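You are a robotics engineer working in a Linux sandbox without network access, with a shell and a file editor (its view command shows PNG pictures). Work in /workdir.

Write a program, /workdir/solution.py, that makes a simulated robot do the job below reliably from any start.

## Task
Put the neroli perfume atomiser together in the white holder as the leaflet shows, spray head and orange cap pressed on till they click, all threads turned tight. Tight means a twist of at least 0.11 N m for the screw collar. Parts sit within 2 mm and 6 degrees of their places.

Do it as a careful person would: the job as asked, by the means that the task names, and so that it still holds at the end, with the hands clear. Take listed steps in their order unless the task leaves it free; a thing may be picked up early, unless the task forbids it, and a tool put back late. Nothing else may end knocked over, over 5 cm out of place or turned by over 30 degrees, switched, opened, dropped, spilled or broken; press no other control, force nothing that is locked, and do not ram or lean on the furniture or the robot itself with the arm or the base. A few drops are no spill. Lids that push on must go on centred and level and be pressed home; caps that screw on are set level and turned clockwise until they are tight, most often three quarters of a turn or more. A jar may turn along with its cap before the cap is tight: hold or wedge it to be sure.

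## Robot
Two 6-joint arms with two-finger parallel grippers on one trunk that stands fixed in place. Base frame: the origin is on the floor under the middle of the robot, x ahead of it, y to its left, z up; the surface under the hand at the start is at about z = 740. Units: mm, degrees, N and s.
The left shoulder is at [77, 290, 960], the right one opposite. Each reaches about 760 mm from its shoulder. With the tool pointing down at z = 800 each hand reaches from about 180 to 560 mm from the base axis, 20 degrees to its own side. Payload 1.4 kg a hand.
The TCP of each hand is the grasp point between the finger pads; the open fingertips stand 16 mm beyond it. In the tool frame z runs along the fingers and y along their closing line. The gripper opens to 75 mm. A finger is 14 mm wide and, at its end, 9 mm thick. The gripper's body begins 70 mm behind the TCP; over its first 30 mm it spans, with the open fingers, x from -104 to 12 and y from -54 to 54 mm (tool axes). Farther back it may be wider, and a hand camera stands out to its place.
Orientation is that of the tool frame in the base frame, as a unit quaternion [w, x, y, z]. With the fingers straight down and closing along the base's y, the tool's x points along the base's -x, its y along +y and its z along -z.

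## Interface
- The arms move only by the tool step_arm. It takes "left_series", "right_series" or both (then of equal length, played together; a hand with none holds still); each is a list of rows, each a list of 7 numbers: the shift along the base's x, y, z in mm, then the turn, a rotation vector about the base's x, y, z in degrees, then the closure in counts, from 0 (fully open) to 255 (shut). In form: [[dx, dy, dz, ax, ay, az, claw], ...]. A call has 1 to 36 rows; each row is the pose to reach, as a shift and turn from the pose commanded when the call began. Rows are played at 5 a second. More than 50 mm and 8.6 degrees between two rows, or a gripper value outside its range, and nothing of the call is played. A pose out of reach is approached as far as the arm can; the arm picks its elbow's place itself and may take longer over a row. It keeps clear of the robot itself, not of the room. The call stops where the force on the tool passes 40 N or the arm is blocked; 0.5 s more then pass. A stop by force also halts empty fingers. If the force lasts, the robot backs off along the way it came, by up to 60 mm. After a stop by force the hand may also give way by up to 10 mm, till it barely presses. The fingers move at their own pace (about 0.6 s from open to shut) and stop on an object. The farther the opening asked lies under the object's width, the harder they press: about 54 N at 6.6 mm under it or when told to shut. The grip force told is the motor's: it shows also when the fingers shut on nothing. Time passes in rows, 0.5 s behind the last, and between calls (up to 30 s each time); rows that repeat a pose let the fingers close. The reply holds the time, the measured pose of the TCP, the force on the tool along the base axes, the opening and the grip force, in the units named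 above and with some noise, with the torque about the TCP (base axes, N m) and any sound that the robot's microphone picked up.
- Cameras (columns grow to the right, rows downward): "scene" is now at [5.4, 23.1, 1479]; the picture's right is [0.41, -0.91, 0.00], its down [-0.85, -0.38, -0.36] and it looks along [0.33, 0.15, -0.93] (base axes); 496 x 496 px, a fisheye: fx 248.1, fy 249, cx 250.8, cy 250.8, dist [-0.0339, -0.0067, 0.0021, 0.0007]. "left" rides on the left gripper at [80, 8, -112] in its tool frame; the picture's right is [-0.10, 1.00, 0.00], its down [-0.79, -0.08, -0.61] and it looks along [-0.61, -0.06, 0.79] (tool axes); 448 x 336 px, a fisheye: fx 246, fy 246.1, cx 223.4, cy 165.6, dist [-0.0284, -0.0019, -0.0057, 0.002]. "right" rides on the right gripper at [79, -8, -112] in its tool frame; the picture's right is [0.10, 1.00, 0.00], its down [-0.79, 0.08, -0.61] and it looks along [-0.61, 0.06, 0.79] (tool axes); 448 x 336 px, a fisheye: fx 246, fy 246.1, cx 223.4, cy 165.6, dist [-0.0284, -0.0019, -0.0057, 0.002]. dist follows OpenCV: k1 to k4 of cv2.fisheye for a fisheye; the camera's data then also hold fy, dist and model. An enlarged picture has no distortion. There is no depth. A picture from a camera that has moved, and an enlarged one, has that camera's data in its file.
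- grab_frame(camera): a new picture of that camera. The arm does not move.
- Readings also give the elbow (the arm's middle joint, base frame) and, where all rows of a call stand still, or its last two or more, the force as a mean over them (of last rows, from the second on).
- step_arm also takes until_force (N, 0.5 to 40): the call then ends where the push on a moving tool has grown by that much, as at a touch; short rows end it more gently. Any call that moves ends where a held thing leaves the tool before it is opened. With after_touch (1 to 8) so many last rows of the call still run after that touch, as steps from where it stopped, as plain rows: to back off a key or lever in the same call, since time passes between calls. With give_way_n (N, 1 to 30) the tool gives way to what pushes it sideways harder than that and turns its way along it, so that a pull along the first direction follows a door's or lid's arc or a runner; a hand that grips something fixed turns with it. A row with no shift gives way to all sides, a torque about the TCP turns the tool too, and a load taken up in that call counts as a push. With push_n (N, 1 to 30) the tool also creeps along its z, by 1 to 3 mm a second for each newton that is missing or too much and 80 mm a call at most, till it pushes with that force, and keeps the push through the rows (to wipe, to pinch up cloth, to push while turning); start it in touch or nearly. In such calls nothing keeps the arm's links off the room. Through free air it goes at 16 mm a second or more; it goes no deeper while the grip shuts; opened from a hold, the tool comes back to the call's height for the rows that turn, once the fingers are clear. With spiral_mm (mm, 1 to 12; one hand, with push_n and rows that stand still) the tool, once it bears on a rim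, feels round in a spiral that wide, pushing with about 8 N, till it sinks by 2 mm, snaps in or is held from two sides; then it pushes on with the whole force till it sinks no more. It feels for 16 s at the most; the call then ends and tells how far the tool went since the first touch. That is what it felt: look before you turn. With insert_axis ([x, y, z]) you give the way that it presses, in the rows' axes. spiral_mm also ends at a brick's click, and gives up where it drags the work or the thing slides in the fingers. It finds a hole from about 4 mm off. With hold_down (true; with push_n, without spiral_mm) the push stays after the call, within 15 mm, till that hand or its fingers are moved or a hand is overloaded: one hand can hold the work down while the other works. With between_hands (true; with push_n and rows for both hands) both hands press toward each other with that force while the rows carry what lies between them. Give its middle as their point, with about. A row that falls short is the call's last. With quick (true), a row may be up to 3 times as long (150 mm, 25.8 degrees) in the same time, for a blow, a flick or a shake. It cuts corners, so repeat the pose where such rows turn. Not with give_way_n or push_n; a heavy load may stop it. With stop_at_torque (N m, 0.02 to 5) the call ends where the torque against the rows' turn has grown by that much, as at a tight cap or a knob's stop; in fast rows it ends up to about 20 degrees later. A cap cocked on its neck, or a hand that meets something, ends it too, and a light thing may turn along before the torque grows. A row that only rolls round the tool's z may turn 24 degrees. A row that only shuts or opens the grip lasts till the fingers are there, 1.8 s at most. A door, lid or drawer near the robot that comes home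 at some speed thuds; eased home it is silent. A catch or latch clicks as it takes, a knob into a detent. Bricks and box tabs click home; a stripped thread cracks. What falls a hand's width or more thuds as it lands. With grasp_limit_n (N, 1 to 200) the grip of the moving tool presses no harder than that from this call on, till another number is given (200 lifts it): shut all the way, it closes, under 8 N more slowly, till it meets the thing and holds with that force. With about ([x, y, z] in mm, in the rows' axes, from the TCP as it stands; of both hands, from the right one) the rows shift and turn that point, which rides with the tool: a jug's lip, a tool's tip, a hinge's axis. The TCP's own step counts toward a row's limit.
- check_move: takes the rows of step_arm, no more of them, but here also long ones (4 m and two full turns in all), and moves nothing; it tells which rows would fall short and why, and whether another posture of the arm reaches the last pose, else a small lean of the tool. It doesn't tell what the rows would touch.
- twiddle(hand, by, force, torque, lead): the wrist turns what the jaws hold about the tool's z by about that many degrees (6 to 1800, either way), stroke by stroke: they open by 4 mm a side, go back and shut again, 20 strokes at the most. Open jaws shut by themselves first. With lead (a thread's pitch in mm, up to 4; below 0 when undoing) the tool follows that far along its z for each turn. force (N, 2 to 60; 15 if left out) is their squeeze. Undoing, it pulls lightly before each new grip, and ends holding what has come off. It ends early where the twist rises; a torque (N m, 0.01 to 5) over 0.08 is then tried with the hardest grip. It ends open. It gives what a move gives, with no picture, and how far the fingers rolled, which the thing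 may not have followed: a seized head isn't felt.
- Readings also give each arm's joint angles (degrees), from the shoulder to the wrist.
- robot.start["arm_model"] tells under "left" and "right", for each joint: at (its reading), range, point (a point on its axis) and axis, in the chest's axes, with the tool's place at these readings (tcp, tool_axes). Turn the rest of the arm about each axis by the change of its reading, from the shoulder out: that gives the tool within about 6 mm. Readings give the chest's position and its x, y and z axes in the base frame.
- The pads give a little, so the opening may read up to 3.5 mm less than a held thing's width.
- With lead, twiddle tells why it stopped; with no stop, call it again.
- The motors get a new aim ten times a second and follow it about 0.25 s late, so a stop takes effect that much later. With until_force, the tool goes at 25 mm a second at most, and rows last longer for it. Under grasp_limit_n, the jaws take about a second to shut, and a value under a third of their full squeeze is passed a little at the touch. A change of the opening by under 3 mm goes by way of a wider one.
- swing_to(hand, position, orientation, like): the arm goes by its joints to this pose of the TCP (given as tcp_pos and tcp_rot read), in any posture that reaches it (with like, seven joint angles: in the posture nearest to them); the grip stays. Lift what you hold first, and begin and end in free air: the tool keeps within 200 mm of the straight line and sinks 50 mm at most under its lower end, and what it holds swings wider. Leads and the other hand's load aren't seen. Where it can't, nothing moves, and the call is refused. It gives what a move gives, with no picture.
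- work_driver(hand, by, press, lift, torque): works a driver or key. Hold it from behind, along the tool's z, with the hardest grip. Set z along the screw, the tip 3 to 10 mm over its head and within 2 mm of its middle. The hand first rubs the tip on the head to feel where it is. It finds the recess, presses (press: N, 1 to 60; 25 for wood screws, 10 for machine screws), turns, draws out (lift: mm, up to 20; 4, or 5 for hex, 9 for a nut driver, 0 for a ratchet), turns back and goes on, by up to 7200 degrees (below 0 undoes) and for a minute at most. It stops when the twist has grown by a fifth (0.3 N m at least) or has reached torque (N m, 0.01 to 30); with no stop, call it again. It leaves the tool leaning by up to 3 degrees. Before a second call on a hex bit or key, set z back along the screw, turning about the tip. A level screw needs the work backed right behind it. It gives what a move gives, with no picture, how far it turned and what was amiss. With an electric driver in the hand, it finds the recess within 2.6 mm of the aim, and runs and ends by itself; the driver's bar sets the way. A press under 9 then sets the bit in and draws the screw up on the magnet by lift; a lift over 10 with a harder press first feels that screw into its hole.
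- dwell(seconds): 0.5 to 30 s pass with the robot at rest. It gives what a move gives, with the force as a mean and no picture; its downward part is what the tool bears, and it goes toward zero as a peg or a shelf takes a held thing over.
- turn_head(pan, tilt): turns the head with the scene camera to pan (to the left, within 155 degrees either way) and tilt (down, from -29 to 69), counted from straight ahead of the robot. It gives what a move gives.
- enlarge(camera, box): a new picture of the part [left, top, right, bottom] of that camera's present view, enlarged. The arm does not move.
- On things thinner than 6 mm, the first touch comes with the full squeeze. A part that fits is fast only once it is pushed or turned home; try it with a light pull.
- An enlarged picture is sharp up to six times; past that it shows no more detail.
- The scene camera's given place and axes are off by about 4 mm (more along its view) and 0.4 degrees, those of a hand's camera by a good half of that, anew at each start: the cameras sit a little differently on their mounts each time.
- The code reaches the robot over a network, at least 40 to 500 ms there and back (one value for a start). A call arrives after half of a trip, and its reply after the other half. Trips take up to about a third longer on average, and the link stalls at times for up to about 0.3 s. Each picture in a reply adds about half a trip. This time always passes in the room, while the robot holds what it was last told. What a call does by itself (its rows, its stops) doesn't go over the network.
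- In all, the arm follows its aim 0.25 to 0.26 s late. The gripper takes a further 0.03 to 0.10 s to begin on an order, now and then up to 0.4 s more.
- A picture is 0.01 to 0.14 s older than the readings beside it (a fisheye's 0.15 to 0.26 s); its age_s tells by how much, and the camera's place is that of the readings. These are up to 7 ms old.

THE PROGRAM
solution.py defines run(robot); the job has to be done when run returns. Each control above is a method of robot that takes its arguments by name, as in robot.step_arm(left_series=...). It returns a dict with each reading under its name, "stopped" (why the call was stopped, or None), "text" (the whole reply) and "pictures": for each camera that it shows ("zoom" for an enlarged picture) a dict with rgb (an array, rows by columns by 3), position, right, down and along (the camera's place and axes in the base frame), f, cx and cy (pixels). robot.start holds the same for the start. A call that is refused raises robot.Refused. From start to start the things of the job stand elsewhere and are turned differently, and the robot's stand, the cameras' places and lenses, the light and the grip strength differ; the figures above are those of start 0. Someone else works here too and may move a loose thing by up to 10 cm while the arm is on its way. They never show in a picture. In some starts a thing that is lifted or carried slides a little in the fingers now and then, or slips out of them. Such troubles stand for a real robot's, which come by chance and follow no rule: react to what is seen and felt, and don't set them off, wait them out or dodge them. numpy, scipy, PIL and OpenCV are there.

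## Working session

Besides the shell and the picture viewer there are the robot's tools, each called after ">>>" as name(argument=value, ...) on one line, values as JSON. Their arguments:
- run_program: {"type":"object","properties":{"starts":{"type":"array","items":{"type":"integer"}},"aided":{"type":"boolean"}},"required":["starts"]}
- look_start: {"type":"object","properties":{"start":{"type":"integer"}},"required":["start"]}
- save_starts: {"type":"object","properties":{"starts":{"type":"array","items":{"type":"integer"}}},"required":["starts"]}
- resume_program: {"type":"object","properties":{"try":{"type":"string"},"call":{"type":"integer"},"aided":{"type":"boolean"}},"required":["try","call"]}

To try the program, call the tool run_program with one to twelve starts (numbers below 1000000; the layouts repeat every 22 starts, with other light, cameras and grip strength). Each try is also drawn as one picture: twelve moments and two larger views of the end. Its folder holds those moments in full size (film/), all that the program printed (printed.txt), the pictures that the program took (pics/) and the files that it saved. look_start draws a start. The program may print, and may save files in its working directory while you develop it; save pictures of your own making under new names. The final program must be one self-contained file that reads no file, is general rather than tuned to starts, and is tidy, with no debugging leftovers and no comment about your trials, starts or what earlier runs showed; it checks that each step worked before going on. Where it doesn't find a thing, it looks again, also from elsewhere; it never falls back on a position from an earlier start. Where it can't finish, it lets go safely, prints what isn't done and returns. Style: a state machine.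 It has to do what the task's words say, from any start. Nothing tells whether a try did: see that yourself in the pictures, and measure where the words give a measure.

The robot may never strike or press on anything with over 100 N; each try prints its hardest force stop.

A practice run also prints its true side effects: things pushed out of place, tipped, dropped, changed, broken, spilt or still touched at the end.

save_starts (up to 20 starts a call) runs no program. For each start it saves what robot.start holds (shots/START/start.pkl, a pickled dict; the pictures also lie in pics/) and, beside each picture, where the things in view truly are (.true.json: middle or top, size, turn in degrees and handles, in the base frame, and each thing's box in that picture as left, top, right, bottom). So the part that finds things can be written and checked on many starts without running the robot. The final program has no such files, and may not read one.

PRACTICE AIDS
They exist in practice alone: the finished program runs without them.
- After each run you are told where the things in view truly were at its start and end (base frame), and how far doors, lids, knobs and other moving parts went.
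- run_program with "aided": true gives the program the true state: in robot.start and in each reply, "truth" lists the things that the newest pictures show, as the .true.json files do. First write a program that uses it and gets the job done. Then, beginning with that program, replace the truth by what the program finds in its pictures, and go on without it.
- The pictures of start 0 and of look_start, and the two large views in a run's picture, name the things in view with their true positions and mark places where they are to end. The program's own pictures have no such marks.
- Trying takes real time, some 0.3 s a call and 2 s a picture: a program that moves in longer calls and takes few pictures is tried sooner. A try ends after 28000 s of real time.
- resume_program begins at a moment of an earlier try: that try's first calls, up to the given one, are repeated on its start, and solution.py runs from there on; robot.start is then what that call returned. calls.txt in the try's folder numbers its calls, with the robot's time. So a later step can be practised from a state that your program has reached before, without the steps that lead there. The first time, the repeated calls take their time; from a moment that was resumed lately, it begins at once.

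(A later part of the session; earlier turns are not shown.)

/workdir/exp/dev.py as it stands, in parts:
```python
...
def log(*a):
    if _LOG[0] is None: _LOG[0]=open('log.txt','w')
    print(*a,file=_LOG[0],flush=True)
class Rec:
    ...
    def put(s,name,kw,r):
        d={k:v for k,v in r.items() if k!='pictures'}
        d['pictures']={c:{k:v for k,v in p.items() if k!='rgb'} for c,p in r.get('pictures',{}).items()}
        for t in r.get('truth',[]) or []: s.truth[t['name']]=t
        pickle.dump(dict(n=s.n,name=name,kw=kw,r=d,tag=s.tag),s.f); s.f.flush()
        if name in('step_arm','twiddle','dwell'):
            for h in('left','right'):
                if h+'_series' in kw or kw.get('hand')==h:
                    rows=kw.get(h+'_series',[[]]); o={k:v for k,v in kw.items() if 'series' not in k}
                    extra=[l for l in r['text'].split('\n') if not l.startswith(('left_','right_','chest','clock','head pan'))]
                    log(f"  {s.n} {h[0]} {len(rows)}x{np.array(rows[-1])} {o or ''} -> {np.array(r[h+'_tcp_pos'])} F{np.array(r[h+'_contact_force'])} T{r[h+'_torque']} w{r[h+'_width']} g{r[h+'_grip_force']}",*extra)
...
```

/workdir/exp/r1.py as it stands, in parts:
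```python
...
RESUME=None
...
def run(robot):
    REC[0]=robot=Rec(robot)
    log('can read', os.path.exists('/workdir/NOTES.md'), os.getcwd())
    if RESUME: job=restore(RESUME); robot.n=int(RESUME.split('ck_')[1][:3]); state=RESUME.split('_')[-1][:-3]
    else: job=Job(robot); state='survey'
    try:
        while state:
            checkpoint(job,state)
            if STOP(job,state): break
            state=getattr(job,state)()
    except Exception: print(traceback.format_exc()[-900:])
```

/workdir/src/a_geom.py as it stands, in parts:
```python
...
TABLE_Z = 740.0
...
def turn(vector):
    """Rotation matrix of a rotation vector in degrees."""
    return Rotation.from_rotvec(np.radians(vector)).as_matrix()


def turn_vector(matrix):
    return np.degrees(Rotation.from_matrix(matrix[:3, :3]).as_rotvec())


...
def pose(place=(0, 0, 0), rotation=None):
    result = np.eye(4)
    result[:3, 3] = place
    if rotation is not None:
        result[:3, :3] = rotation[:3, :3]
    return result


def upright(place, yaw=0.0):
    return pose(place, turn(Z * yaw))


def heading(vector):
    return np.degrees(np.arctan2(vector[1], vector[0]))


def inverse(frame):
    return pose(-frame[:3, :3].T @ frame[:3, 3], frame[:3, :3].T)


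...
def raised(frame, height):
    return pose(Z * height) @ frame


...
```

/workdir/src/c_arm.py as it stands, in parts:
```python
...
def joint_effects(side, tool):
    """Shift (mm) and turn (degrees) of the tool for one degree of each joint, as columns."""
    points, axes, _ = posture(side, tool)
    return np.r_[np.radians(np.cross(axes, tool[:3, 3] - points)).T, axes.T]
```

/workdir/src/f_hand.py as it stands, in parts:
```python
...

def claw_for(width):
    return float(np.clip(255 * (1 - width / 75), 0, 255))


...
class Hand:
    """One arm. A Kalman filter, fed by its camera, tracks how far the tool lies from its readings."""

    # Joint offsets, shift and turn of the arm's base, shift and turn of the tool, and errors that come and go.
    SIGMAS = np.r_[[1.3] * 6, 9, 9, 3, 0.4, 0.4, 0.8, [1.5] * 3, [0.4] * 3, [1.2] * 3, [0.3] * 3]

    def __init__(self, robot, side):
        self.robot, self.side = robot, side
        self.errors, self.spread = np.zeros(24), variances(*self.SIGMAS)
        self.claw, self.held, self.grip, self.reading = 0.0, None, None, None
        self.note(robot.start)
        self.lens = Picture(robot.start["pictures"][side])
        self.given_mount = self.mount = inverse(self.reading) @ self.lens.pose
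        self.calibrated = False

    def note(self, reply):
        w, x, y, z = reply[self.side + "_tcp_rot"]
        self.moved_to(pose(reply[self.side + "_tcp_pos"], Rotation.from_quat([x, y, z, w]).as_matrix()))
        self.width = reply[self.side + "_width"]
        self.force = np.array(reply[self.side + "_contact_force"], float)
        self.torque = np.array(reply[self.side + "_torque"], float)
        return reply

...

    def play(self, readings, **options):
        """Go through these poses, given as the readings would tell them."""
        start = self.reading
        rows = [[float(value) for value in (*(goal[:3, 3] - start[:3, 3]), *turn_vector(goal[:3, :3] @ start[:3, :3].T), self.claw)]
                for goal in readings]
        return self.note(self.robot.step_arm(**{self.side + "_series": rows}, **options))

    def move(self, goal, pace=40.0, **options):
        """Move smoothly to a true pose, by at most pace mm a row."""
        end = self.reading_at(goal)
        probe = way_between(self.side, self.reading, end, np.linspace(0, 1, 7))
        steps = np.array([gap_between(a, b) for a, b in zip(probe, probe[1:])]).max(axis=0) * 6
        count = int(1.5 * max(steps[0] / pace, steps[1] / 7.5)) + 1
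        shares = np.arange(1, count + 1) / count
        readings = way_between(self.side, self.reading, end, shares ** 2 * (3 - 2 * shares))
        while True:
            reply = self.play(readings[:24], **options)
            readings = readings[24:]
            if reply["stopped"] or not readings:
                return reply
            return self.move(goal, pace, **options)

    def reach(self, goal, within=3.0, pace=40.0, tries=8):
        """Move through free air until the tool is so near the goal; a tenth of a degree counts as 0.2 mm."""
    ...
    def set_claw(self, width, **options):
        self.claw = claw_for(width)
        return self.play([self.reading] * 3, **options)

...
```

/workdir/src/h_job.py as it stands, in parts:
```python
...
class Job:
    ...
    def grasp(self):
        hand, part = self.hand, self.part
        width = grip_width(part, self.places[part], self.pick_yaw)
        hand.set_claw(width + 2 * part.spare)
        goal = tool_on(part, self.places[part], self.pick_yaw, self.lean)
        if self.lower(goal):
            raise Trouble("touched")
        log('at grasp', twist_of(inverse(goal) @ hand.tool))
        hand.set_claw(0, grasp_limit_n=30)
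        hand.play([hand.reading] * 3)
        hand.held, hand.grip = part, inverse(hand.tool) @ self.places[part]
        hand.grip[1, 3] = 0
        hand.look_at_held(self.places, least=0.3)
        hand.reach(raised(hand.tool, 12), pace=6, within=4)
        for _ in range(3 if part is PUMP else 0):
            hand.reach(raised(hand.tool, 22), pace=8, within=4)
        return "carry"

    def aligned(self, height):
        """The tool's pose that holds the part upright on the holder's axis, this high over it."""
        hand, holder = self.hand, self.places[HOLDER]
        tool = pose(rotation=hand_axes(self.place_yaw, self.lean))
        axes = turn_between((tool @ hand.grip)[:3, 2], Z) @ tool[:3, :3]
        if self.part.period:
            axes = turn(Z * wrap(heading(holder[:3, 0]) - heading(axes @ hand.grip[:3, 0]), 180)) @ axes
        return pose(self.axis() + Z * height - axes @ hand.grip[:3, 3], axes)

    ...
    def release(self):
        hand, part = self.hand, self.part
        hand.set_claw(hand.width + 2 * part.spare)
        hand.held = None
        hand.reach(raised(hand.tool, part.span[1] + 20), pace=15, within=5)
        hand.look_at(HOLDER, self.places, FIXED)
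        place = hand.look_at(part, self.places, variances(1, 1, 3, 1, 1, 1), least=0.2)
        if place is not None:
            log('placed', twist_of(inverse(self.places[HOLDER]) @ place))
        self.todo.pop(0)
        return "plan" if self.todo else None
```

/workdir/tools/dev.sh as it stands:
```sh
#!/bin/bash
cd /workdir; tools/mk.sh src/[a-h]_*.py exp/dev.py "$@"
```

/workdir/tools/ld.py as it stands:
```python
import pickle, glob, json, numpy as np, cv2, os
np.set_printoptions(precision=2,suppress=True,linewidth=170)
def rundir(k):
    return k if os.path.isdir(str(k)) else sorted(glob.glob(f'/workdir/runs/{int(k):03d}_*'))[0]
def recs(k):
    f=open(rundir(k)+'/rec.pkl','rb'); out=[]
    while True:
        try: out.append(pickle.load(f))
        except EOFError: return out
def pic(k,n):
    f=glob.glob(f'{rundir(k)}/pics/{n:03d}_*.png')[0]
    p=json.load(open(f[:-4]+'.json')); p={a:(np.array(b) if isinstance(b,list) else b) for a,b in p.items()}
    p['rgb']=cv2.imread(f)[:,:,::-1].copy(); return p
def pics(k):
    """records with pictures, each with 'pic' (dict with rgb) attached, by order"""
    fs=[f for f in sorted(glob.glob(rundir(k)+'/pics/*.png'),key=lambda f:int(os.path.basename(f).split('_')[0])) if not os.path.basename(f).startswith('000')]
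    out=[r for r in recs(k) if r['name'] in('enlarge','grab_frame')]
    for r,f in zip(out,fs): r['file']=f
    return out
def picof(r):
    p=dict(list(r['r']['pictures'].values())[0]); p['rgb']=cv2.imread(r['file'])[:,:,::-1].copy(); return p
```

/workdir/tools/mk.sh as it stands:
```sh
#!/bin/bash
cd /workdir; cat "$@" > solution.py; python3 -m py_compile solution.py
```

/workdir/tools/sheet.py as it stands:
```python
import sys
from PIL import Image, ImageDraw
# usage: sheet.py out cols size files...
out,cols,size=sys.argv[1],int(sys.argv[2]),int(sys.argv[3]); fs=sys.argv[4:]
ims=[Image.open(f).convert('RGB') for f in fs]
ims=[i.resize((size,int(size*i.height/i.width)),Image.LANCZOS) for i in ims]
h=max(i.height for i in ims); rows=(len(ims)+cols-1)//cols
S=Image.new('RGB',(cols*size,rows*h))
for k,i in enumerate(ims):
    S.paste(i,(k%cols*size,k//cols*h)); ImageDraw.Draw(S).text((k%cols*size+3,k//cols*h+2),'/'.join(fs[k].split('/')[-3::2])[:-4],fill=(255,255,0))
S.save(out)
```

```bash
cd /workdir && cat runs/009_start3/log.txt; tools/py tools/sheet.py /tmp/a.png 4 450 runs/009_start3/ov_*.jpg
```

```text
can read True /workdir/runs/009_start3
== 0 survey
== 9 plan
plan (np.float64(3.6246924215307565), 'right', 15, np.float64(-57.0), np.float64(315.30908266719314))
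== 9 approach
  10 r 18x[ 282.9  197.2 -131.   -12.8   -7.9   29.9    0. ]  -> [ 390.7 -292.7  889.6] F[-1.  -0.5  0. ] T[0.01, 0.02, -0.01] w75.3 g0.0 right joints allow a turn about the tool's z of: [70.0, -170.0]
mount True [-0.7 -0.6  0.1 -0.1 -0.   0.2]
  12 fit white holder s=0.86 n=390 d=[ 4.7 -7.  -0.4 -0.1 -0.2 -1.2] sig=[16.1 15.6 10.7  1.9  2.   2.1] f=495 dist=251
  13 r 5x[ 28.7  97.9  -2.3  -0.5  -0.4 -13.4   0. ]  -> [ 420.8 -195.2  888.7] F[-1.6 -0.5 -1. ] T[-0.04, -0.04, -0.01] w75.3 g0.1 right joints allow a turn about the tool's z of: [40.0, -200.0]
  14 fit flask s=0.65 n=393 d=[ 6.1 -3.8 -1.6  0.2 -0.5  1. ] sig=[8.3 8.4 1.9 0.7 0.8 8. ] f=645 dist=270
seen [ 417.3 -214.7  739.9] -145.85316016934757 err [-9.4  0.4  2.4  0.3 -0.   1.3]
  15 r 2x[  6.  -20.7 -46.   -0.2   0.7   1.3   0. ]  -> [ 428.2 -214.8  843.4] F[-0.5 -0.7  1. ] T[-0.01, 0.03, -0.02] w75.3 g0.1 right joints allow a turn about the tool's z of: [40.0, -200.0]
  16 r 1x[-1.1 -1.8 -0.3  0.1  0.4  0.1  0. ]  -> [ 427.4 -215.7  843. ] F[-1.  -0.3  0.5] T[-0.01, -0.02, 0.0] w75.3 g0.0 right joints allow a turn about the tool's z of: [40.0, -200.0]
  17 fit flask s=0.68 n=543 d=[-0.4  1.6  0.2  0.  -0.1 -0.7] sig=[2.8 2.9 1.4 0.4 0.4 2.1] f=724 dist=220
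seen [ 417.8 -215.2  740. ] -146.4413732077932 err [-9.8  1.2  2.2  0.4 -0.   1.4]
  18 r 1x[ 0.5 -1.6  0.1  0.1  0.2 -1.   0. ]  -> [ 425.9 -217.9  841.1] F[-2.9 -0.3  0.1] T[0.0, 0.0, 0.05] w75.3 g0.0 right joints allow a turn about the tool's z of: [40.0, -200.0]
  19 r 1x[ 2.5  0.3  2.2  0.  -0.7 -0.3  0. ]  -> [ 427.1 -218.7  841.2] F[ 1.6  0.  -0.2] T[-0.01, -0.01, -0.01] w75.3 g0.1 right joints allow a turn about the tool's z of: [40.0, -200.0]
  20 r 1x[ 1.3  1.1  2.1 -0.1 -0.2  0.4  0. ]  -> [ 427.9 -218.1  842.2] F[ 0.5  0.  -0.2] T[0.0, -0.01, 0.03] w75.3 g0.1 right joints allow a turn about the tool's z of: [40.0, -200.0]
== 20 grasp
  21 r 3x[ 0.   0.   0.   0.   0.   0.  44.2]  -> [ 428.3 -218.2  843. ] F[ 0.6 -0.2 -0.4] T[-0.02, -0.04, 0.03] w62.2 g0.1 right joints allow a turn about the tool's z of: [40.0, -200.0]
  22 r 3x[ 0.1  0.5 -8.   0.2 -0.1 -0.1 44.2] {'until_force': 10.0} -> [ 431.9 -216.7  839. ] F[-0.1  0.   0.3] T[0.0, 0.0, 0.01] w62.2 g0.1 right joints allow a turn about the tool's z of: [40.0, -200.0]
  23 r 3x[-3.6 -1.  -8.  -0.2  0.6 -0.1 44.2] {'until_force': 10.0} -> [ 427.2 -217.7  830.6] F[0.5 0.7 0.2] T[-0.02, 0.0, 0.05] w62.2 g0.1 right joints allow a turn about the tool's z of: [40.0, -200.0]
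  24 r 3x[ 1.1  0.  -8.  -0.1  0.  -0.  44.2] {'until_force': 10.0} -> [ 428.9 -217.6  823.4] F[-0.1 -0.6  0.8] T[0.01, 0.01, -0.03] w62.2 g0.1 right joints allow a turn about the tool's z of: [40.0, -200.0]
  25 r 3x[-0.7 -0.1 -8.   0.1 -0.1  0.  44.2] {'until_force': 10.0} -> [ 428.9 -218.1  815.7] F[-0.1  0.3  0. ] T[0.01, -0.01, -0.01] w62.2 g0.0 right joints allow a turn about the tool's z of: [40.0, -200.0]
  26 r 3x[-0.7  0.4 -8.   0.  -0.1  0.2 44.2] {'until_force': 10.0} -> [ 428.7 -217.5  807. ] F[ 0.   0.2 -0.1] T[0.02, 0.06, -0.01] w62.2 g0.1 right joints allow a turn about the tool's z of: [40.0, -200.0]
  27 r 3x[-0.6 -0.3 -8.  -0.   0.2  0.  44.2] {'until_force': 10.0} -> [ 427.4 -218.8  798.7] F[-0.8 -0.3  0.2] T[-0.01, 0.02, 0.01] w62.2 g0.1 right joints allow a turn about the tool's z of: [40.0, -200.0]
  28 r 3x[ 0.7  1.  -8.  -0.   0.2  0.1 44.2] {'until_force': 10.0} -> [ 427.  -218.9  789.2] F[-0.6 -0.4  0.1] T[-0.01, 0.0, -0.01] w62.2 g0.1 right joints allow a turn about the tool's z of: [40.0, -200.0]
  29 r 1x[ 1.1  1.1 -1.9  0.1 -0.5 -0.  44.2] {'until_force': 10.0} -> [ 429.4 -217.4  786.4] F[0.7 0.4 0.4] T[0.0, -0.01, 0.01] w62.2 g0.0 right joints allow a turn about the tool's z of: [40.0, -200.0]
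at grasp [-0.1  1.3  0.9 -0.2 -0.1 -0.1]
  30 r 3x[  0.   0.   0.   0.   0.   0. 255.] {'grasp_limit_n': 30} -> [ 429.  -217.4  786. ] F[-0.1  0.9  0.2] T[-0.02, -0.02, 0.0] w43.8 g26.7 right joints allow a turn about the tool's z of: [40.0, -200.0]
  31 r 3x[  0.   0.   0.   0.   0.   0. 255.]  -> [ 429.  -217.4  786. ] F[0.6 1.3 0.7] T[0.0, 0.01, 0.02] w43.8 g26.5 right joints allow a turn about the tool's z of: [40.0, -200.0]
  32 fit flask s=0.56 n=504 d=[ 0.3 -0.6  0.8  0.2 -0.4  0.4] sig=[1.3 4.2 3.  4.  1.2 1.2] f=583 dist=172
  33 r 4x[  0.1   0.1  12.   -0.   -0.    0.  255. ]  -> [ 423.4 -217.8  792.5] F[-0.3 -0.6 -1.7] T[-0.01, 0.0, 0.0] w43.8 g26.6 right joints allow a turn about the tool's z of: [40.0, -200.0]
  34 r 3x[  5.8  -0.    5.5   0.3  -1.2  -0.  255. ]  -> [ 428.  -216.9  798.1] F[ 0.3  1.2 -2. ] T[0.02, 0.01, -0.01] w43.8 g26.4 right joints allow a turn about the tool's z of: [40.0, -200.0]
== 34 carry
  35 r 1x[  0.1   0.1  23.7  -0.   -0.    0.  255. ]  -> [ 430.6 -217.7  823.2] F[0.5 0.3 0. ] T[0.01, 0.0, -0.04] w45.0 g0.0 right joints allow a turn about the tool's z of: [40.0, -200.0]
  36 r 4x[  -7.7 -100.     5.     0.3    0.2   11.5  255. ]  -> [ 428.6 -304.2  829.6] F[ 0.4 -0.5 -0.3] T[-0.01, 0.02, -0.02] w23.4 g0.0 right joints allow a turn about the tool's z of: [70.0, -170.0] stopped in row 4 (right hand): the held thing left the tool; the commanded pose is now the measured one
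```

View /tmp/a.png

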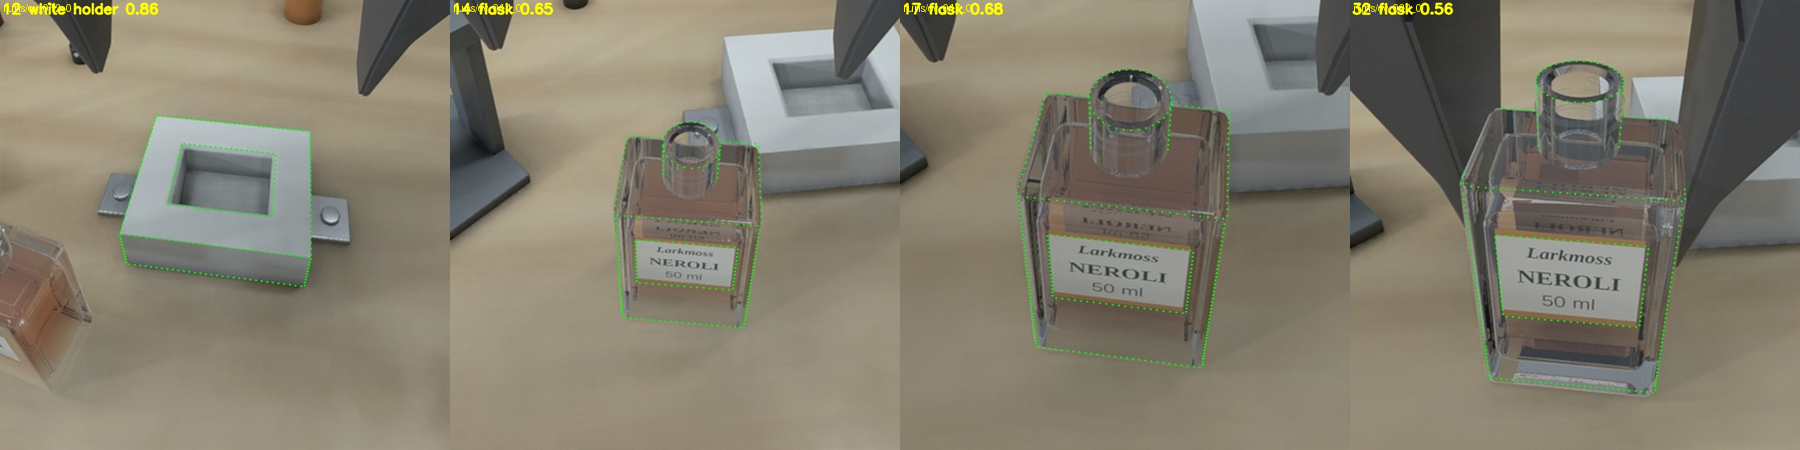

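View /workdir/runs/009_start3/film.png

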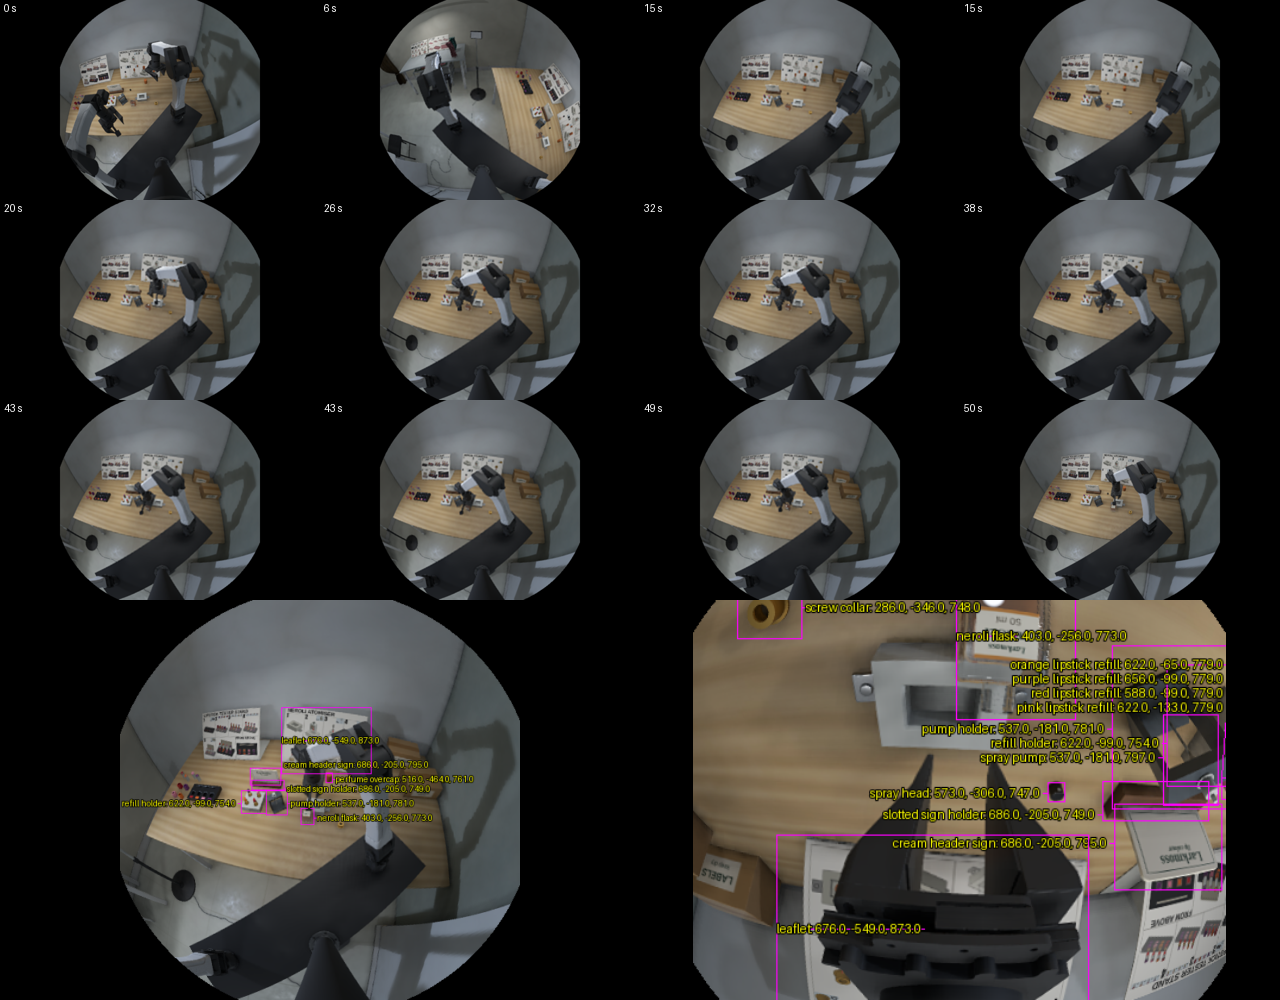

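```bash
cd /workdir
cat > /tmp/db.py <<'E'
from cal import *; from base import Rq
import sys
np.set_printoptions(precision=2,suppress=True,linewidth=200)
def go(k,side,lo,hi):
    cmd=None
    for r in recs(k):
        R=r['r']
        if side+'_tcp_pos' not in R: continue
        m=pose(R[side+'_tcp_pos'],Rq(R[side+'_tcp_rot']))
        if r['name']=='swing_to' and r['kw']['hand']==side: cmd=pose(r['kw']['position'],Rq(r['kw']['orientation'])); last=m
        if r['name']=='step_arm' and side+'_series' in r['kw'] and cmd is not None:
            w=np.array(r['kw'][side+'_series'][-1]); cmd=pose(cmd[:3,3]+w[:3],turn(w[3:6])@cmd[:3,:3])
            Ji=np.linalg.inv(joint_effects(side,m))
            d=lambda a,b: Ji@np.r_[a[:3,3]-b[:3,3],turn_vector(a[:3,:3]@b[:3,:3].T)]
            if lo<=r['n']<=hi: print(r['n'],'cmd',Ji@w[:6],'moved',d(m,last),'lag',d(cmd,m))
            last=m
go(9,'right',10,35); go(5,'right',6,50)
E
tools/py /tmp/db.py
```

```text
10 cmd [ 39.99  62.27 -46.05 -22.51  14.56   7.71] moved [ 40.11  61.73 -45.78 -22.12  14.01   8.04] lag [ 0.07  0.13  0.01 -0.53  0.22  0.13]
13 cmd [ 13.49  13.5  -18.95  12.23   2.74  27.64] moved [ 13.47  13.4  -19.14  12.26   2.97  27.86] lag [ 0.06  0.3   0.06 -0.36  0.12 -0.1 ]
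15 cmd [-3.25  4.71  4.31 -9.47 -0.36 -4.65] moved [-3.06  4.63  4.28 -9.7  -0.17 -4.34] lag [-0.12  0.42  0.02 -0.11 -0.06 -0.41]
16 cmd [-0.3  -0.    0.06  0.18 -0.18 -0.39] moved [-0.09 -0.01  0.11 -0.03 -0.02 -0.6 ] lag [-0.33  0.43 -0.04  0.1  -0.22 -0.19]
18 cmd [-0.3   0.26 -0.43  0.59 -0.05  0.75] moved [-0.38  0.51 -0.32  0.72 -0.19  0.36] lag [-0.25  0.19 -0.16 -0.04 -0.08  0.2 ]
19 cmd [ 0.   -0.23 -0.19 -0.14  0.13  0.35] moved [-0.18 -0.13  0.18 -0.32  0.01  0.62] lag [-0.07  0.09 -0.52  0.14  0.04 -0.07]
20 cmd [ 0.18 -0.1  -0.37  0.18  0.12 -0.27] moved [ 0.1  -0.09 -0.1  -0.1   0.05 -0.45] lag [ 0.01  0.08 -0.79  0.42  0.11  0.12]
21 cmd [0. 0. 0. 0. 0. 0.] moved [ 0.08  0.06 -0.29  0.32  0.25  0.08] lag [-0.07  0.02 -0.5   0.1  -0.14  0.03]
22 cmd [-0.01  0.7   0.94 -1.72 -0.18  0.1 ] moved [-0.03  0.53  0.21 -1.46 -0.3  -0.01] lag [-0.05  0.19  0.24 -0.16 -0.03  0.14]
23 cmd [ 0.02  0.59  1.11 -1.06  0.11  0.11] moved [-0.01  0.38  1.54 -1.34 -0.04  0.06] lag [-0.01  0.41 -0.21  0.12  0.12  0.18]
24 cmd [ 0.03  1.07  0.38 -1.4   0.15  0.04] moved [ 0.03  1.19 -0.04 -0.99  0.17  0.05] lag [-0.02  0.29  0.19 -0.28  0.09  0.17]
25 cmd [-0.01  0.65  1.05 -1.82 -0.03 -0.01] moved [-0.07  0.8   0.72 -1.53  0.01  0.08] lag [ 0.05  0.16  0.5  -0.57  0.06  0.08]
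26 cmd [ 0.06  0.73  0.95 -1.8  -0.04 -0.1 ] moved [ 0.09  0.74  1.12 -2.19 -0.01 -0.05] lag [ 0.02  0.16  0.31 -0.18  0.03  0.03]
27 cmd [-0.03  1.02  0.49 -1.31 -0.03 -0.06] moved [-0.15  0.71  1.09 -1.82 -0.02 -0.06] lag [ 0.14  0.49 -0.31  0.34  0.02  0.03]
28 cmd [ 0.12  1.33 -0.05 -1.07 -0.01 -0.  ] moved [-0.01  1.67 -0.23 -0.73 -0.04 -0.18] lag [ 0.28  0.15 -0.14  0.01  0.05  0.2 ]
29 cmd [ 0.13  0.09  0.41 -0.99  0.03  0.17] moved [ 0.16  0.29  0.31 -1.31  0.04  0.07] lag [ 0.25 -0.05 -0.04  0.33  0.03  0.3 ]
30 cmd [0. 0. 0. 0. 0. 0.] moved [ 0.01 -0.02  0.14 -0.12  0.    0.01] lag [ 0.23 -0.03 -0.18  0.45  0.03  0.29]
31 cmd [0. 0. 0. 0. 0. 0.] moved [0. 0. 0. 0. 0. 0.] lag [ 0.23 -0.03 -0.18  0.45  0.03  0.29]
33 cmd [ 0.01 -1.47 -0.83  2.31  0.    0.01] moved [ 0.13 -0.85 -0.37  2.48 -0.    0.13] lag [ 0.11 -0.65 -0.64  0.27  0.03  0.17]
34 cmd [-0.19 -0.62 -0.45 -0.25  0.01 -0.18] moved [-0.04 -0.45 -0.75  0.38 -0.04  0.01] lag [-0.03 -0.78 -0.37 -0.37  0.09 -0.03]
35 cmd [ 0.01 -2.44 -2.27  4.71  0.    0.01] moved [-0.22 -2.7  -2.18  4.18 -0.05 -0.15] lag [ 0.21 -0.42 -0.58  0.19  0.14  0.14]
6 cmd [ 0.01  0.2  -0.29  0.08  0.    0.01] moved [ 0.09  0.06  0.23 -0.17 -0.11  0.09] lag [-0.01  0.52 -0.44  0.49  0.24  0.17]
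7 cmd [ 0.01  0.2  -0.29  0.08  0.    0.01] moved [ 0.15  0.23 -0.18  0.07  0.    0.15] lag [-0.15  0.49 -0.55  0.5   0.24  0.03]
8 cmd [ 0.01  0.2  -0.29  0.08  0.    0.01] moved [-0.15  0.13 -0.34  0.22 -0.   -0.04] lag [ 0.01  0.57 -0.49  0.37  0.24  0.08]
9 cmd [ 0.01  0.2  -0.29  0.08  0.    0.01] moved [ 0.07  0.19 -0.1  -0.09  0.    0.07] lag [-0.05  0.59 -0.68  0.55  0.24  0.02]
10 cmd [ 0.02  0.41 -0.58  0.17  0.    0.02] moved [-0.02  0.68 -0.82  0.26  0.   -0.02] lag [-0.01  0.32 -0.45  0.47  0.24  0.06]
11 cmd [ 0.02  0.41 -0.58  0.17  0.    0.02] moved [-0.01  0.06 -0.25  0.07 -0.   -0.01] lag [ 0.02  0.68 -0.79  0.57  0.24  0.09]
12 cmd [-0.01 -0.2   0.29 -0.09 -0.   -0.01] moved [-0.06 -0.07  0.05 -0.1  -0.    0.05] lag [ 0.07  0.54 -0.55  0.58  0.24  0.02]
13 cmd [-0.01 -0.2   0.29 -0.09 -0.   -0.01] moved [-0.17  0.12 -0.08  0.07  0.   -0.06] lag [ 0.23  0.21 -0.18  0.42  0.24  0.07]
14 cmd [-0.01 -0.2   0.29 -0.09 -0.   -0.01] moved [ 0.18 -0.05  0.11  0.05  0.    0.07] lag [ 0.04  0.06  0.    0.28  0.24 -0.01]
15 cmd [-0.01 -0.2   0.29 -0.09  0.   -0.01] moved [ 0.03 -0.01  0.37 -0.01  0.01 -0.09] lag [-0.   -0.14 -0.07  0.2   0.23  0.07]
16 cmd [-0.02 -0.41  0.58 -0.17  0.   -0.02] moved [-0.06 -0.43  0.68 -0.14  0.    0.06] lag [ 0.04 -0.12 -0.17  0.17  0.23 -0.01]
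17 cmd [-0.02 -0.41  0.58 -0.17  0.   -0.02] moved [ 0.19 -0.33  0.51 -0.18 -0.    0.08] lag [-0.18 -0.2  -0.11  0.19  0.23 -0.11]
18 cmd [-0.02 -0.41  0.57 -0.17  0.   -0.02] moved [-0.13 -0.39  0.38  0.01  0.   -0.13] lag [-0.07 -0.22  0.09  0.01  0.23  0.  ]
19 cmd [ 0.11  2.05 -2.93  0.88  0.    0.11] moved [-0.01  1.35 -2.3   0.37  0.1   0.11] lag [ 0.05  0.48 -0.54  0.51  0.13  0.  ]
20 cmd [-0.11 -2.03  2.86 -0.83  0.   -0.11] moved [-0.08 -1.33  2.58 -0.56 -0.1  -0.08] lag [ 0.02 -0.22 -0.24  0.23  0.22 -0.02]
21 cmd [ 0.16 -0.01  0.02 -0.01 -0.    0.16] moved [-0.03 -0.01  0.04 -0.03  0.   -0.03] lag [ 0.22 -0.23 -0.26  0.25  0.22  0.17]
22 cmd [ 0.16 -0.01  0.02 -0.01 -0.    0.16] moved [ 0.18 -0.07 -0.07  0.14 -0.    0.18] lag [ 0.2  -0.17 -0.17  0.11  0.22  0.16]
23 cmd [ 0.16 -0.01  0.02 -0.01 -0.    0.16] moved [ 0.25  0.01 -0.04  0.03 -0.    0.25] lag [ 0.12 -0.2  -0.11  0.07  0.22  0.07]
24 cmd [ 0.16 -0.01  0.02 -0.01 -0.    0.16] moved [0. 0. 0. 0. 0. 0.] lag [ 0.28 -0.21 -0.09  0.07  0.22  0.24]
25 cmd [ 0.32 -0.02  0.03 -0.01 -0.    0.32] moved [ 0.42 -0.13  0.11 -0.1  -0.12  0.42] lag [ 0.19 -0.1  -0.18  0.16  0.34  0.14]
26 cmd [ 0.33 -0.02  0.03 -0.01 -0.    0.33] moved [ 0.36  0.04  0.02  0.06 -0.    0.36] lag [ 0.16 -0.15 -0.17  0.09  0.34  0.11]
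27 cmd [-0.16  0.01 -0.01  0.01  0.   -0.16] moved [-0.1  -0.09  0.13 -0.15 -0.   -0.1 ] lag [ 0.09 -0.05 -0.32  0.25  0.34  0.05]
28 cmd [-0.16  0.01 -0.01  0.    0.   -0.16] moved [-0.07  0.07 -0.15  0.19  0.12  0.04] lag [ 0.   -0.11 -0.18  0.06  0.23 -0.15]
29 cmd [-0.16  0.01 -0.01  0.    0.   -0.16] moved [-0.03  0.01 -0.05  0.03  0.   -0.03] lag [-0.13 -0.11 -0.15  0.04  0.23 -0.28]
30 cmd [-0.16  0.01 -0.02  0.01  0.   -0.16] moved [-0.1  -0.03  0.05 -0.01  0.   -0.1 ] lag [-0.19 -0.07 -0.22  0.06  0.23 -0.35]
31 cmd [-0.33  0.02 -0.03  0.01  0.   -0.33] moved [-0.36 -0.04  0.09 -0.16 -0.   -0.36] lag [-0.16  0.   -0.34  0.22  0.23 -0.31]
32 cmd [-0.32  0.03 -0.04  0.01  0.   -0.32] moved [-0.37  0.04 -0.03 -0.01  0.   -0.37] lag [-0.11 -0.01 -0.35  0.24  0.23 -0.26]
33 cmd [-0.32  0.03 -0.04  0.01  0.   -0.32] moved [-0.24  0.03 -0.14  0.11  0.   -0.24] lag [-0.19 -0.01 -0.25  0.14  0.23 -0.35]
34 cmd [ 1.63 -0.1   0.13 -0.04 -0.    1.63] moved [ 1.38 -0.05  0.03  0.02 -0.    1.27] lag [ 0.05 -0.06 -0.13  0.08  0.23  0.01]
35 cmd [-1.62  0.15 -0.21  0.07  0.   -1.62] moved [-1.46  0.08 -0.1  -0.08 -0.   -1.46] lag [-0.11  0.01 -0.23  0.22  0.23 -0.15]
36 cmd [ 0.   -0.07 -0.14  0.21 -0.    0.  ] moved [ 0.01 -0.04 -0.05  0.2   0.    0.01] lag [-0.12 -0.03 -0.32  0.23  0.23 -0.17]
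37 cmd [-0.   -0.07 -0.14  0.21  0.    0.  ] moved [-0.09  0.04 -0.15  0.11  0.   -0.09] lag [-0.03 -0.14 -0.31  0.33  0.23 -0.07]
38 cmd [-0.   -0.07 -0.14  0.21 -0.   -0.  ] moved [ 0.01 -0.11  0.06  0.05 -0.    0.01] lag [-0.04 -0.1  -0.51  0.49  0.23 -0.08]
39 cmd [ 0.   -0.07 -0.14  0.21  0.    0.  ] moved [ 0.04 -0.01 -0.49  0.39 -0.    0.05] lag [-0.08 -0.16 -0.16  0.32  0.23 -0.13]
40 cmd [-0.   -0.14 -0.28  0.42 -0.   -0.  ] moved [ 0.03  0.02 -0.2   0.41  0.01  0.03] lag [-0.11 -0.33 -0.24  0.33  0.22 -0.16]
41 cmd [ 0.   -0.14 -0.29  0.43  0.    0.  ] moved [ 0.05 -0.42  0.01  0.41 -0.    0.05] lag [-0.16 -0.04 -0.54  0.35  0.22 -0.21]
42 cmd [-0.    0.07  0.14 -0.21 -0.   -0.  ] moved [-0.13 -0.03  0.02 -0.1  -0.   -0.13] lag [-0.04  0.06 -0.42  0.24  0.23 -0.08]
43 cmd [-0.    0.07  0.14 -0.21  0.    0.  ] moved [ 0.11 -0.02 -0.    0.02 -0.   -0.  ] lag [-0.15  0.14 -0.27  0.01  0.23 -0.08]
44 cmd [ 0.    0.07  0.14 -0.21  0.    0.  ] moved [ 0.   -0.02  0.1  -0.2  -0.    0.  ] lag [-0.15  0.23 -0.23 -0.01  0.23 -0.08]
45 cmd [-0.    0.07  0.14 -0.21 -0.    0.  ] moved [-0.1   0.16 -0.   -0.27 -0.    0.01] lag [-0.05  0.14 -0.08  0.05  0.23 -0.09]
46 cmd [-0.    0.14  0.28 -0.43 -0.   -0.  ] moved [-0.08 -0.21  0.35 -0.48 -0.01 -0.08] lag [ 0.04  0.49 -0.15  0.11  0.24 -0.01]
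47 cmd [-0.    0.14  0.28 -0.42 -0.   -0.  ] moved [ 0.02  0.2   0.09 -0.4  -0.   -0.09] lag [0.01 0.44 0.03 0.09 0.25 0.08]
48 cmd [ 0.    0.15  0.28 -0.42  0.   -0.  ] moved [ 0.07  0.16  0.08 -0.13  0.    0.18] lag [-0.06  0.43  0.23 -0.2   0.24 -0.1 ]
49 cmd [ 0.   -0.7  -1.42  2.12  0.   -0.  ] moved [ 0.13  0.07 -0.85  1.59  0.02  0.02] lag [-0.19 -0.35 -0.32  0.32  0.22 -0.12]
50 cmd [ 0.    0.74  1.38 -2.12  0.    0.  ] moved [-0.16  0.02  1.18 -1.89 -0.02 -0.04] lag [-0.03  0.36 -0.11  0.08  0.24 -0.08]
```

```bash
cd /workdir && tools/py - <<'E'
s=open('src/f_hand.py').read()
a=s.index('    def play(self'); b=s.index('    def move(self')
s=s[:a]+'''    def play(self, readings, **options):
        """Go through these poses, given as the readings would tell them, leading each joint by its friction."""
        start, lag, last, rows = self.reading, self.lag, self.reading, []
        for goal in readings:
            joints = joint_effects(self.side, goal)
            share = np.clip(joint_turns(joints, last, goal) / 0.2, -1, 1)
            lag, last = lag + np.abs(share) * (np.sign(share) * self.FRICTION - lag), goal
            lead = joints @ (lag - self.lag)
            rows.append([float(value) for value in (*(goal[:3, 3] - start[:3, 3] + lead[:3]),
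                                                    *turn_vector(turn(lead[3:]) @ goal[:3, :3] @ start[:3, :3].T), self.claw)])
        reply = self.note(self.robot.step_arm(**{self.side + "_series": rows}, **options))
        self.lag = np.clip(lag + joint_turns(joints, self.reading, last), -1.4 * self.FRICTION, 1.4 * self.FRICTION)
        if reply["stopped"]:
            self.lag = np.zeros(6)
        if self.held and (self.grip_force < 2 or abs(self.width - self.held_width) > 2.5):
            raise Slipped(f"the {self.held.name} slipped in the fingers")
        return reply

'''+s[b:]
s=s.replace('''def claw_for''','''class Slipped(Trouble):
    """The fingers no longer hold the part as they took it."""


def joint_turns(joints, start, end):
    """The turns of the joints, with these effects, that lead from one pose to another nearby."""
    change = np.r_[end[:3, 3] - start[:3, 3], turn_vector(end[:3, :3] @ start[:3, :3].T)]
    return np.linalg.solve(joints.T @ joints + 0.01 * np.eye(6), joints.T @ change)


def claw_for''')
s=s.replace('''[1.2] * 3, [0.3] * 3]
''','''[1.2] * 3, [0.3] * 3]
    # By how many degrees each joint trails its command.
    FRICTION = np.array([0.17, 0.35, 0.3, 0.22, 0.12, 0.18])
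''')
s=s.replace('''        self.claw, self.held, self.grip, self.reading = 0.0, None, None, None
''','''        self.claw, self.lag, self.reading = 0.0, np.zeros(6), None
        self.held = self.grip = self.held_width = None
''')
s=s.replace('''        self.width = reply[self.side + "_width"]
''','''        self.width, self.grip_force = reply[self.side + "_width"], reply[self.side + "_grip_force"]
''')
s=s.replace("steps[1] / 7.5","steps[1] / 7.0")
open('src/f_hand.py','w').write(s)
s=open('src/h_job.py').read()
s=s.replace('''        hand.play([hand.reading] * 3)
        hand.held, hand.grip = part, inverse(hand.tool) @ self.places[part]
''','''        hand.held, hand.grip, hand.held_width = part, inverse(hand.tool) @ self.places[part], hand.width
''')
s=s.replace('''        hand.set_claw(hand.width + 2 * part.spare)
        hand.held = None
''','''        hand.held = None
        hand.set_claw(hand.width + 2 * part.spare)
''')
s=s.replace('''    def aligned(self''','''    def regain(self):
        hand, part = self.hand, self.part
        below = hand.tool @ hand.grip
        hand.held = None
        hand.set_claw(75)
        self.places[part] = upright((*below[:2, 3], TABLE_Z + part.foot), heading(below[:3, 0]))
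        hand.reach(raised(hand.tool, 40), within=5)
        return "approach"

    def aligned(self''')
open('src/h_job.py','w').write(s)
s=open('exp/r1.py').read()
s=s.replace('''            state=getattr(job,state)()
''','''            try: state=getattr(job,state)()
            except Slipped as e: log('SLIP',e); print(robot.n,e); state='regain'
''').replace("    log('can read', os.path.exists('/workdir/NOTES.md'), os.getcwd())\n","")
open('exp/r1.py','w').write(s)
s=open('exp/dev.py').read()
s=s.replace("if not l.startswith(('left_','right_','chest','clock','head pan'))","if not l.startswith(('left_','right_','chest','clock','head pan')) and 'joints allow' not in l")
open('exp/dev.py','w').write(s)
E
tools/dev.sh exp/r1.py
```

```text
(no output)
```

>>> run_program(starts=[3], aided=true)

```text
start 3: the program ran to its end; ended at 174 s after 146 calls; force stops 0; side effects: spray collar is still touched; picture: runs/010_start3/film.png
truly, at the start (base frame, mm): neroli flask middle [424.0, -215.0, 780.0], turned -147.0 degrees; screw collar middle [286.0, -346.0, 748.0], turned -56.0 degrees; spray head middle [573.0, -306.0, 747.0], turned -136.0 degrees; perfume overcap middle [516.0, -464.0, 761.0], turned 152.0 degrees; pump holder middle [537.0, -181.0, 781.0], turned -96.0 degrees; red lipstick refill middle [588.0, -99.0, 779.0], turned -135.0 degrees; leaflet middle [676.0, -549.0, 873.0], turned -141.0 degrees; orange lipstick refill middle [622.0, -65.0, 779.0], turned -135.0 degrees; pink lipstick refill middle [622.0, -133.0, 779.0], turned -135.0 degrees; refill holder middle [622.0, -99.0, 754.0], turned -135.0 degrees; supply carton middle [198.0, -813.0, 785.0], turned -131.0 degrees; purple lipstick refill middle [656.0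, -99.0, 779.0], turned -135.0 degrees
truly, at the end (base frame, mm): neroli flask middle [421.0, -315.0, 788.0], turned -135.0 degrees; spray pump middle [422.0, -315.0, 804.0], turned -108.0 degrees; screw collar middle [422.0, -315.0, 832.0], turned -63.0 degrees; spray head middle [573.0, -306.0, 747.0], turned -136.0 degrees; perfume overcap middle [516.0, -464.0, 761.0], turned 152.0 degrees; pump holder middle [537.0, -180.0, 781.0], turned -96.0 degrees; pink lipstick refill middle [622.0, -133.0, 779.0], turned -135.0 degrees; red lipstick refill middle [588.0, -99.0, 779.0], turned -135.0 degrees; cream header sign middle [686.0, -205.0, 795.0], turned -135.0 degrees; slotted sign holder middle [686.0, -205.0, 749.0], turned -135.0 degrees; refill holder middle [622.0, -99.0, 754.0], turned -135.0 degrees; purple lipstick refill middle [656.0, -99.0, 779.0], turned -135.0 degrees; orange lipstick refill middle [622.0, -65.0, 779.0], turned -135.0 degrees; leaflet middle [676.0, -549.0, 873.0], turned -141.0 degrees
```

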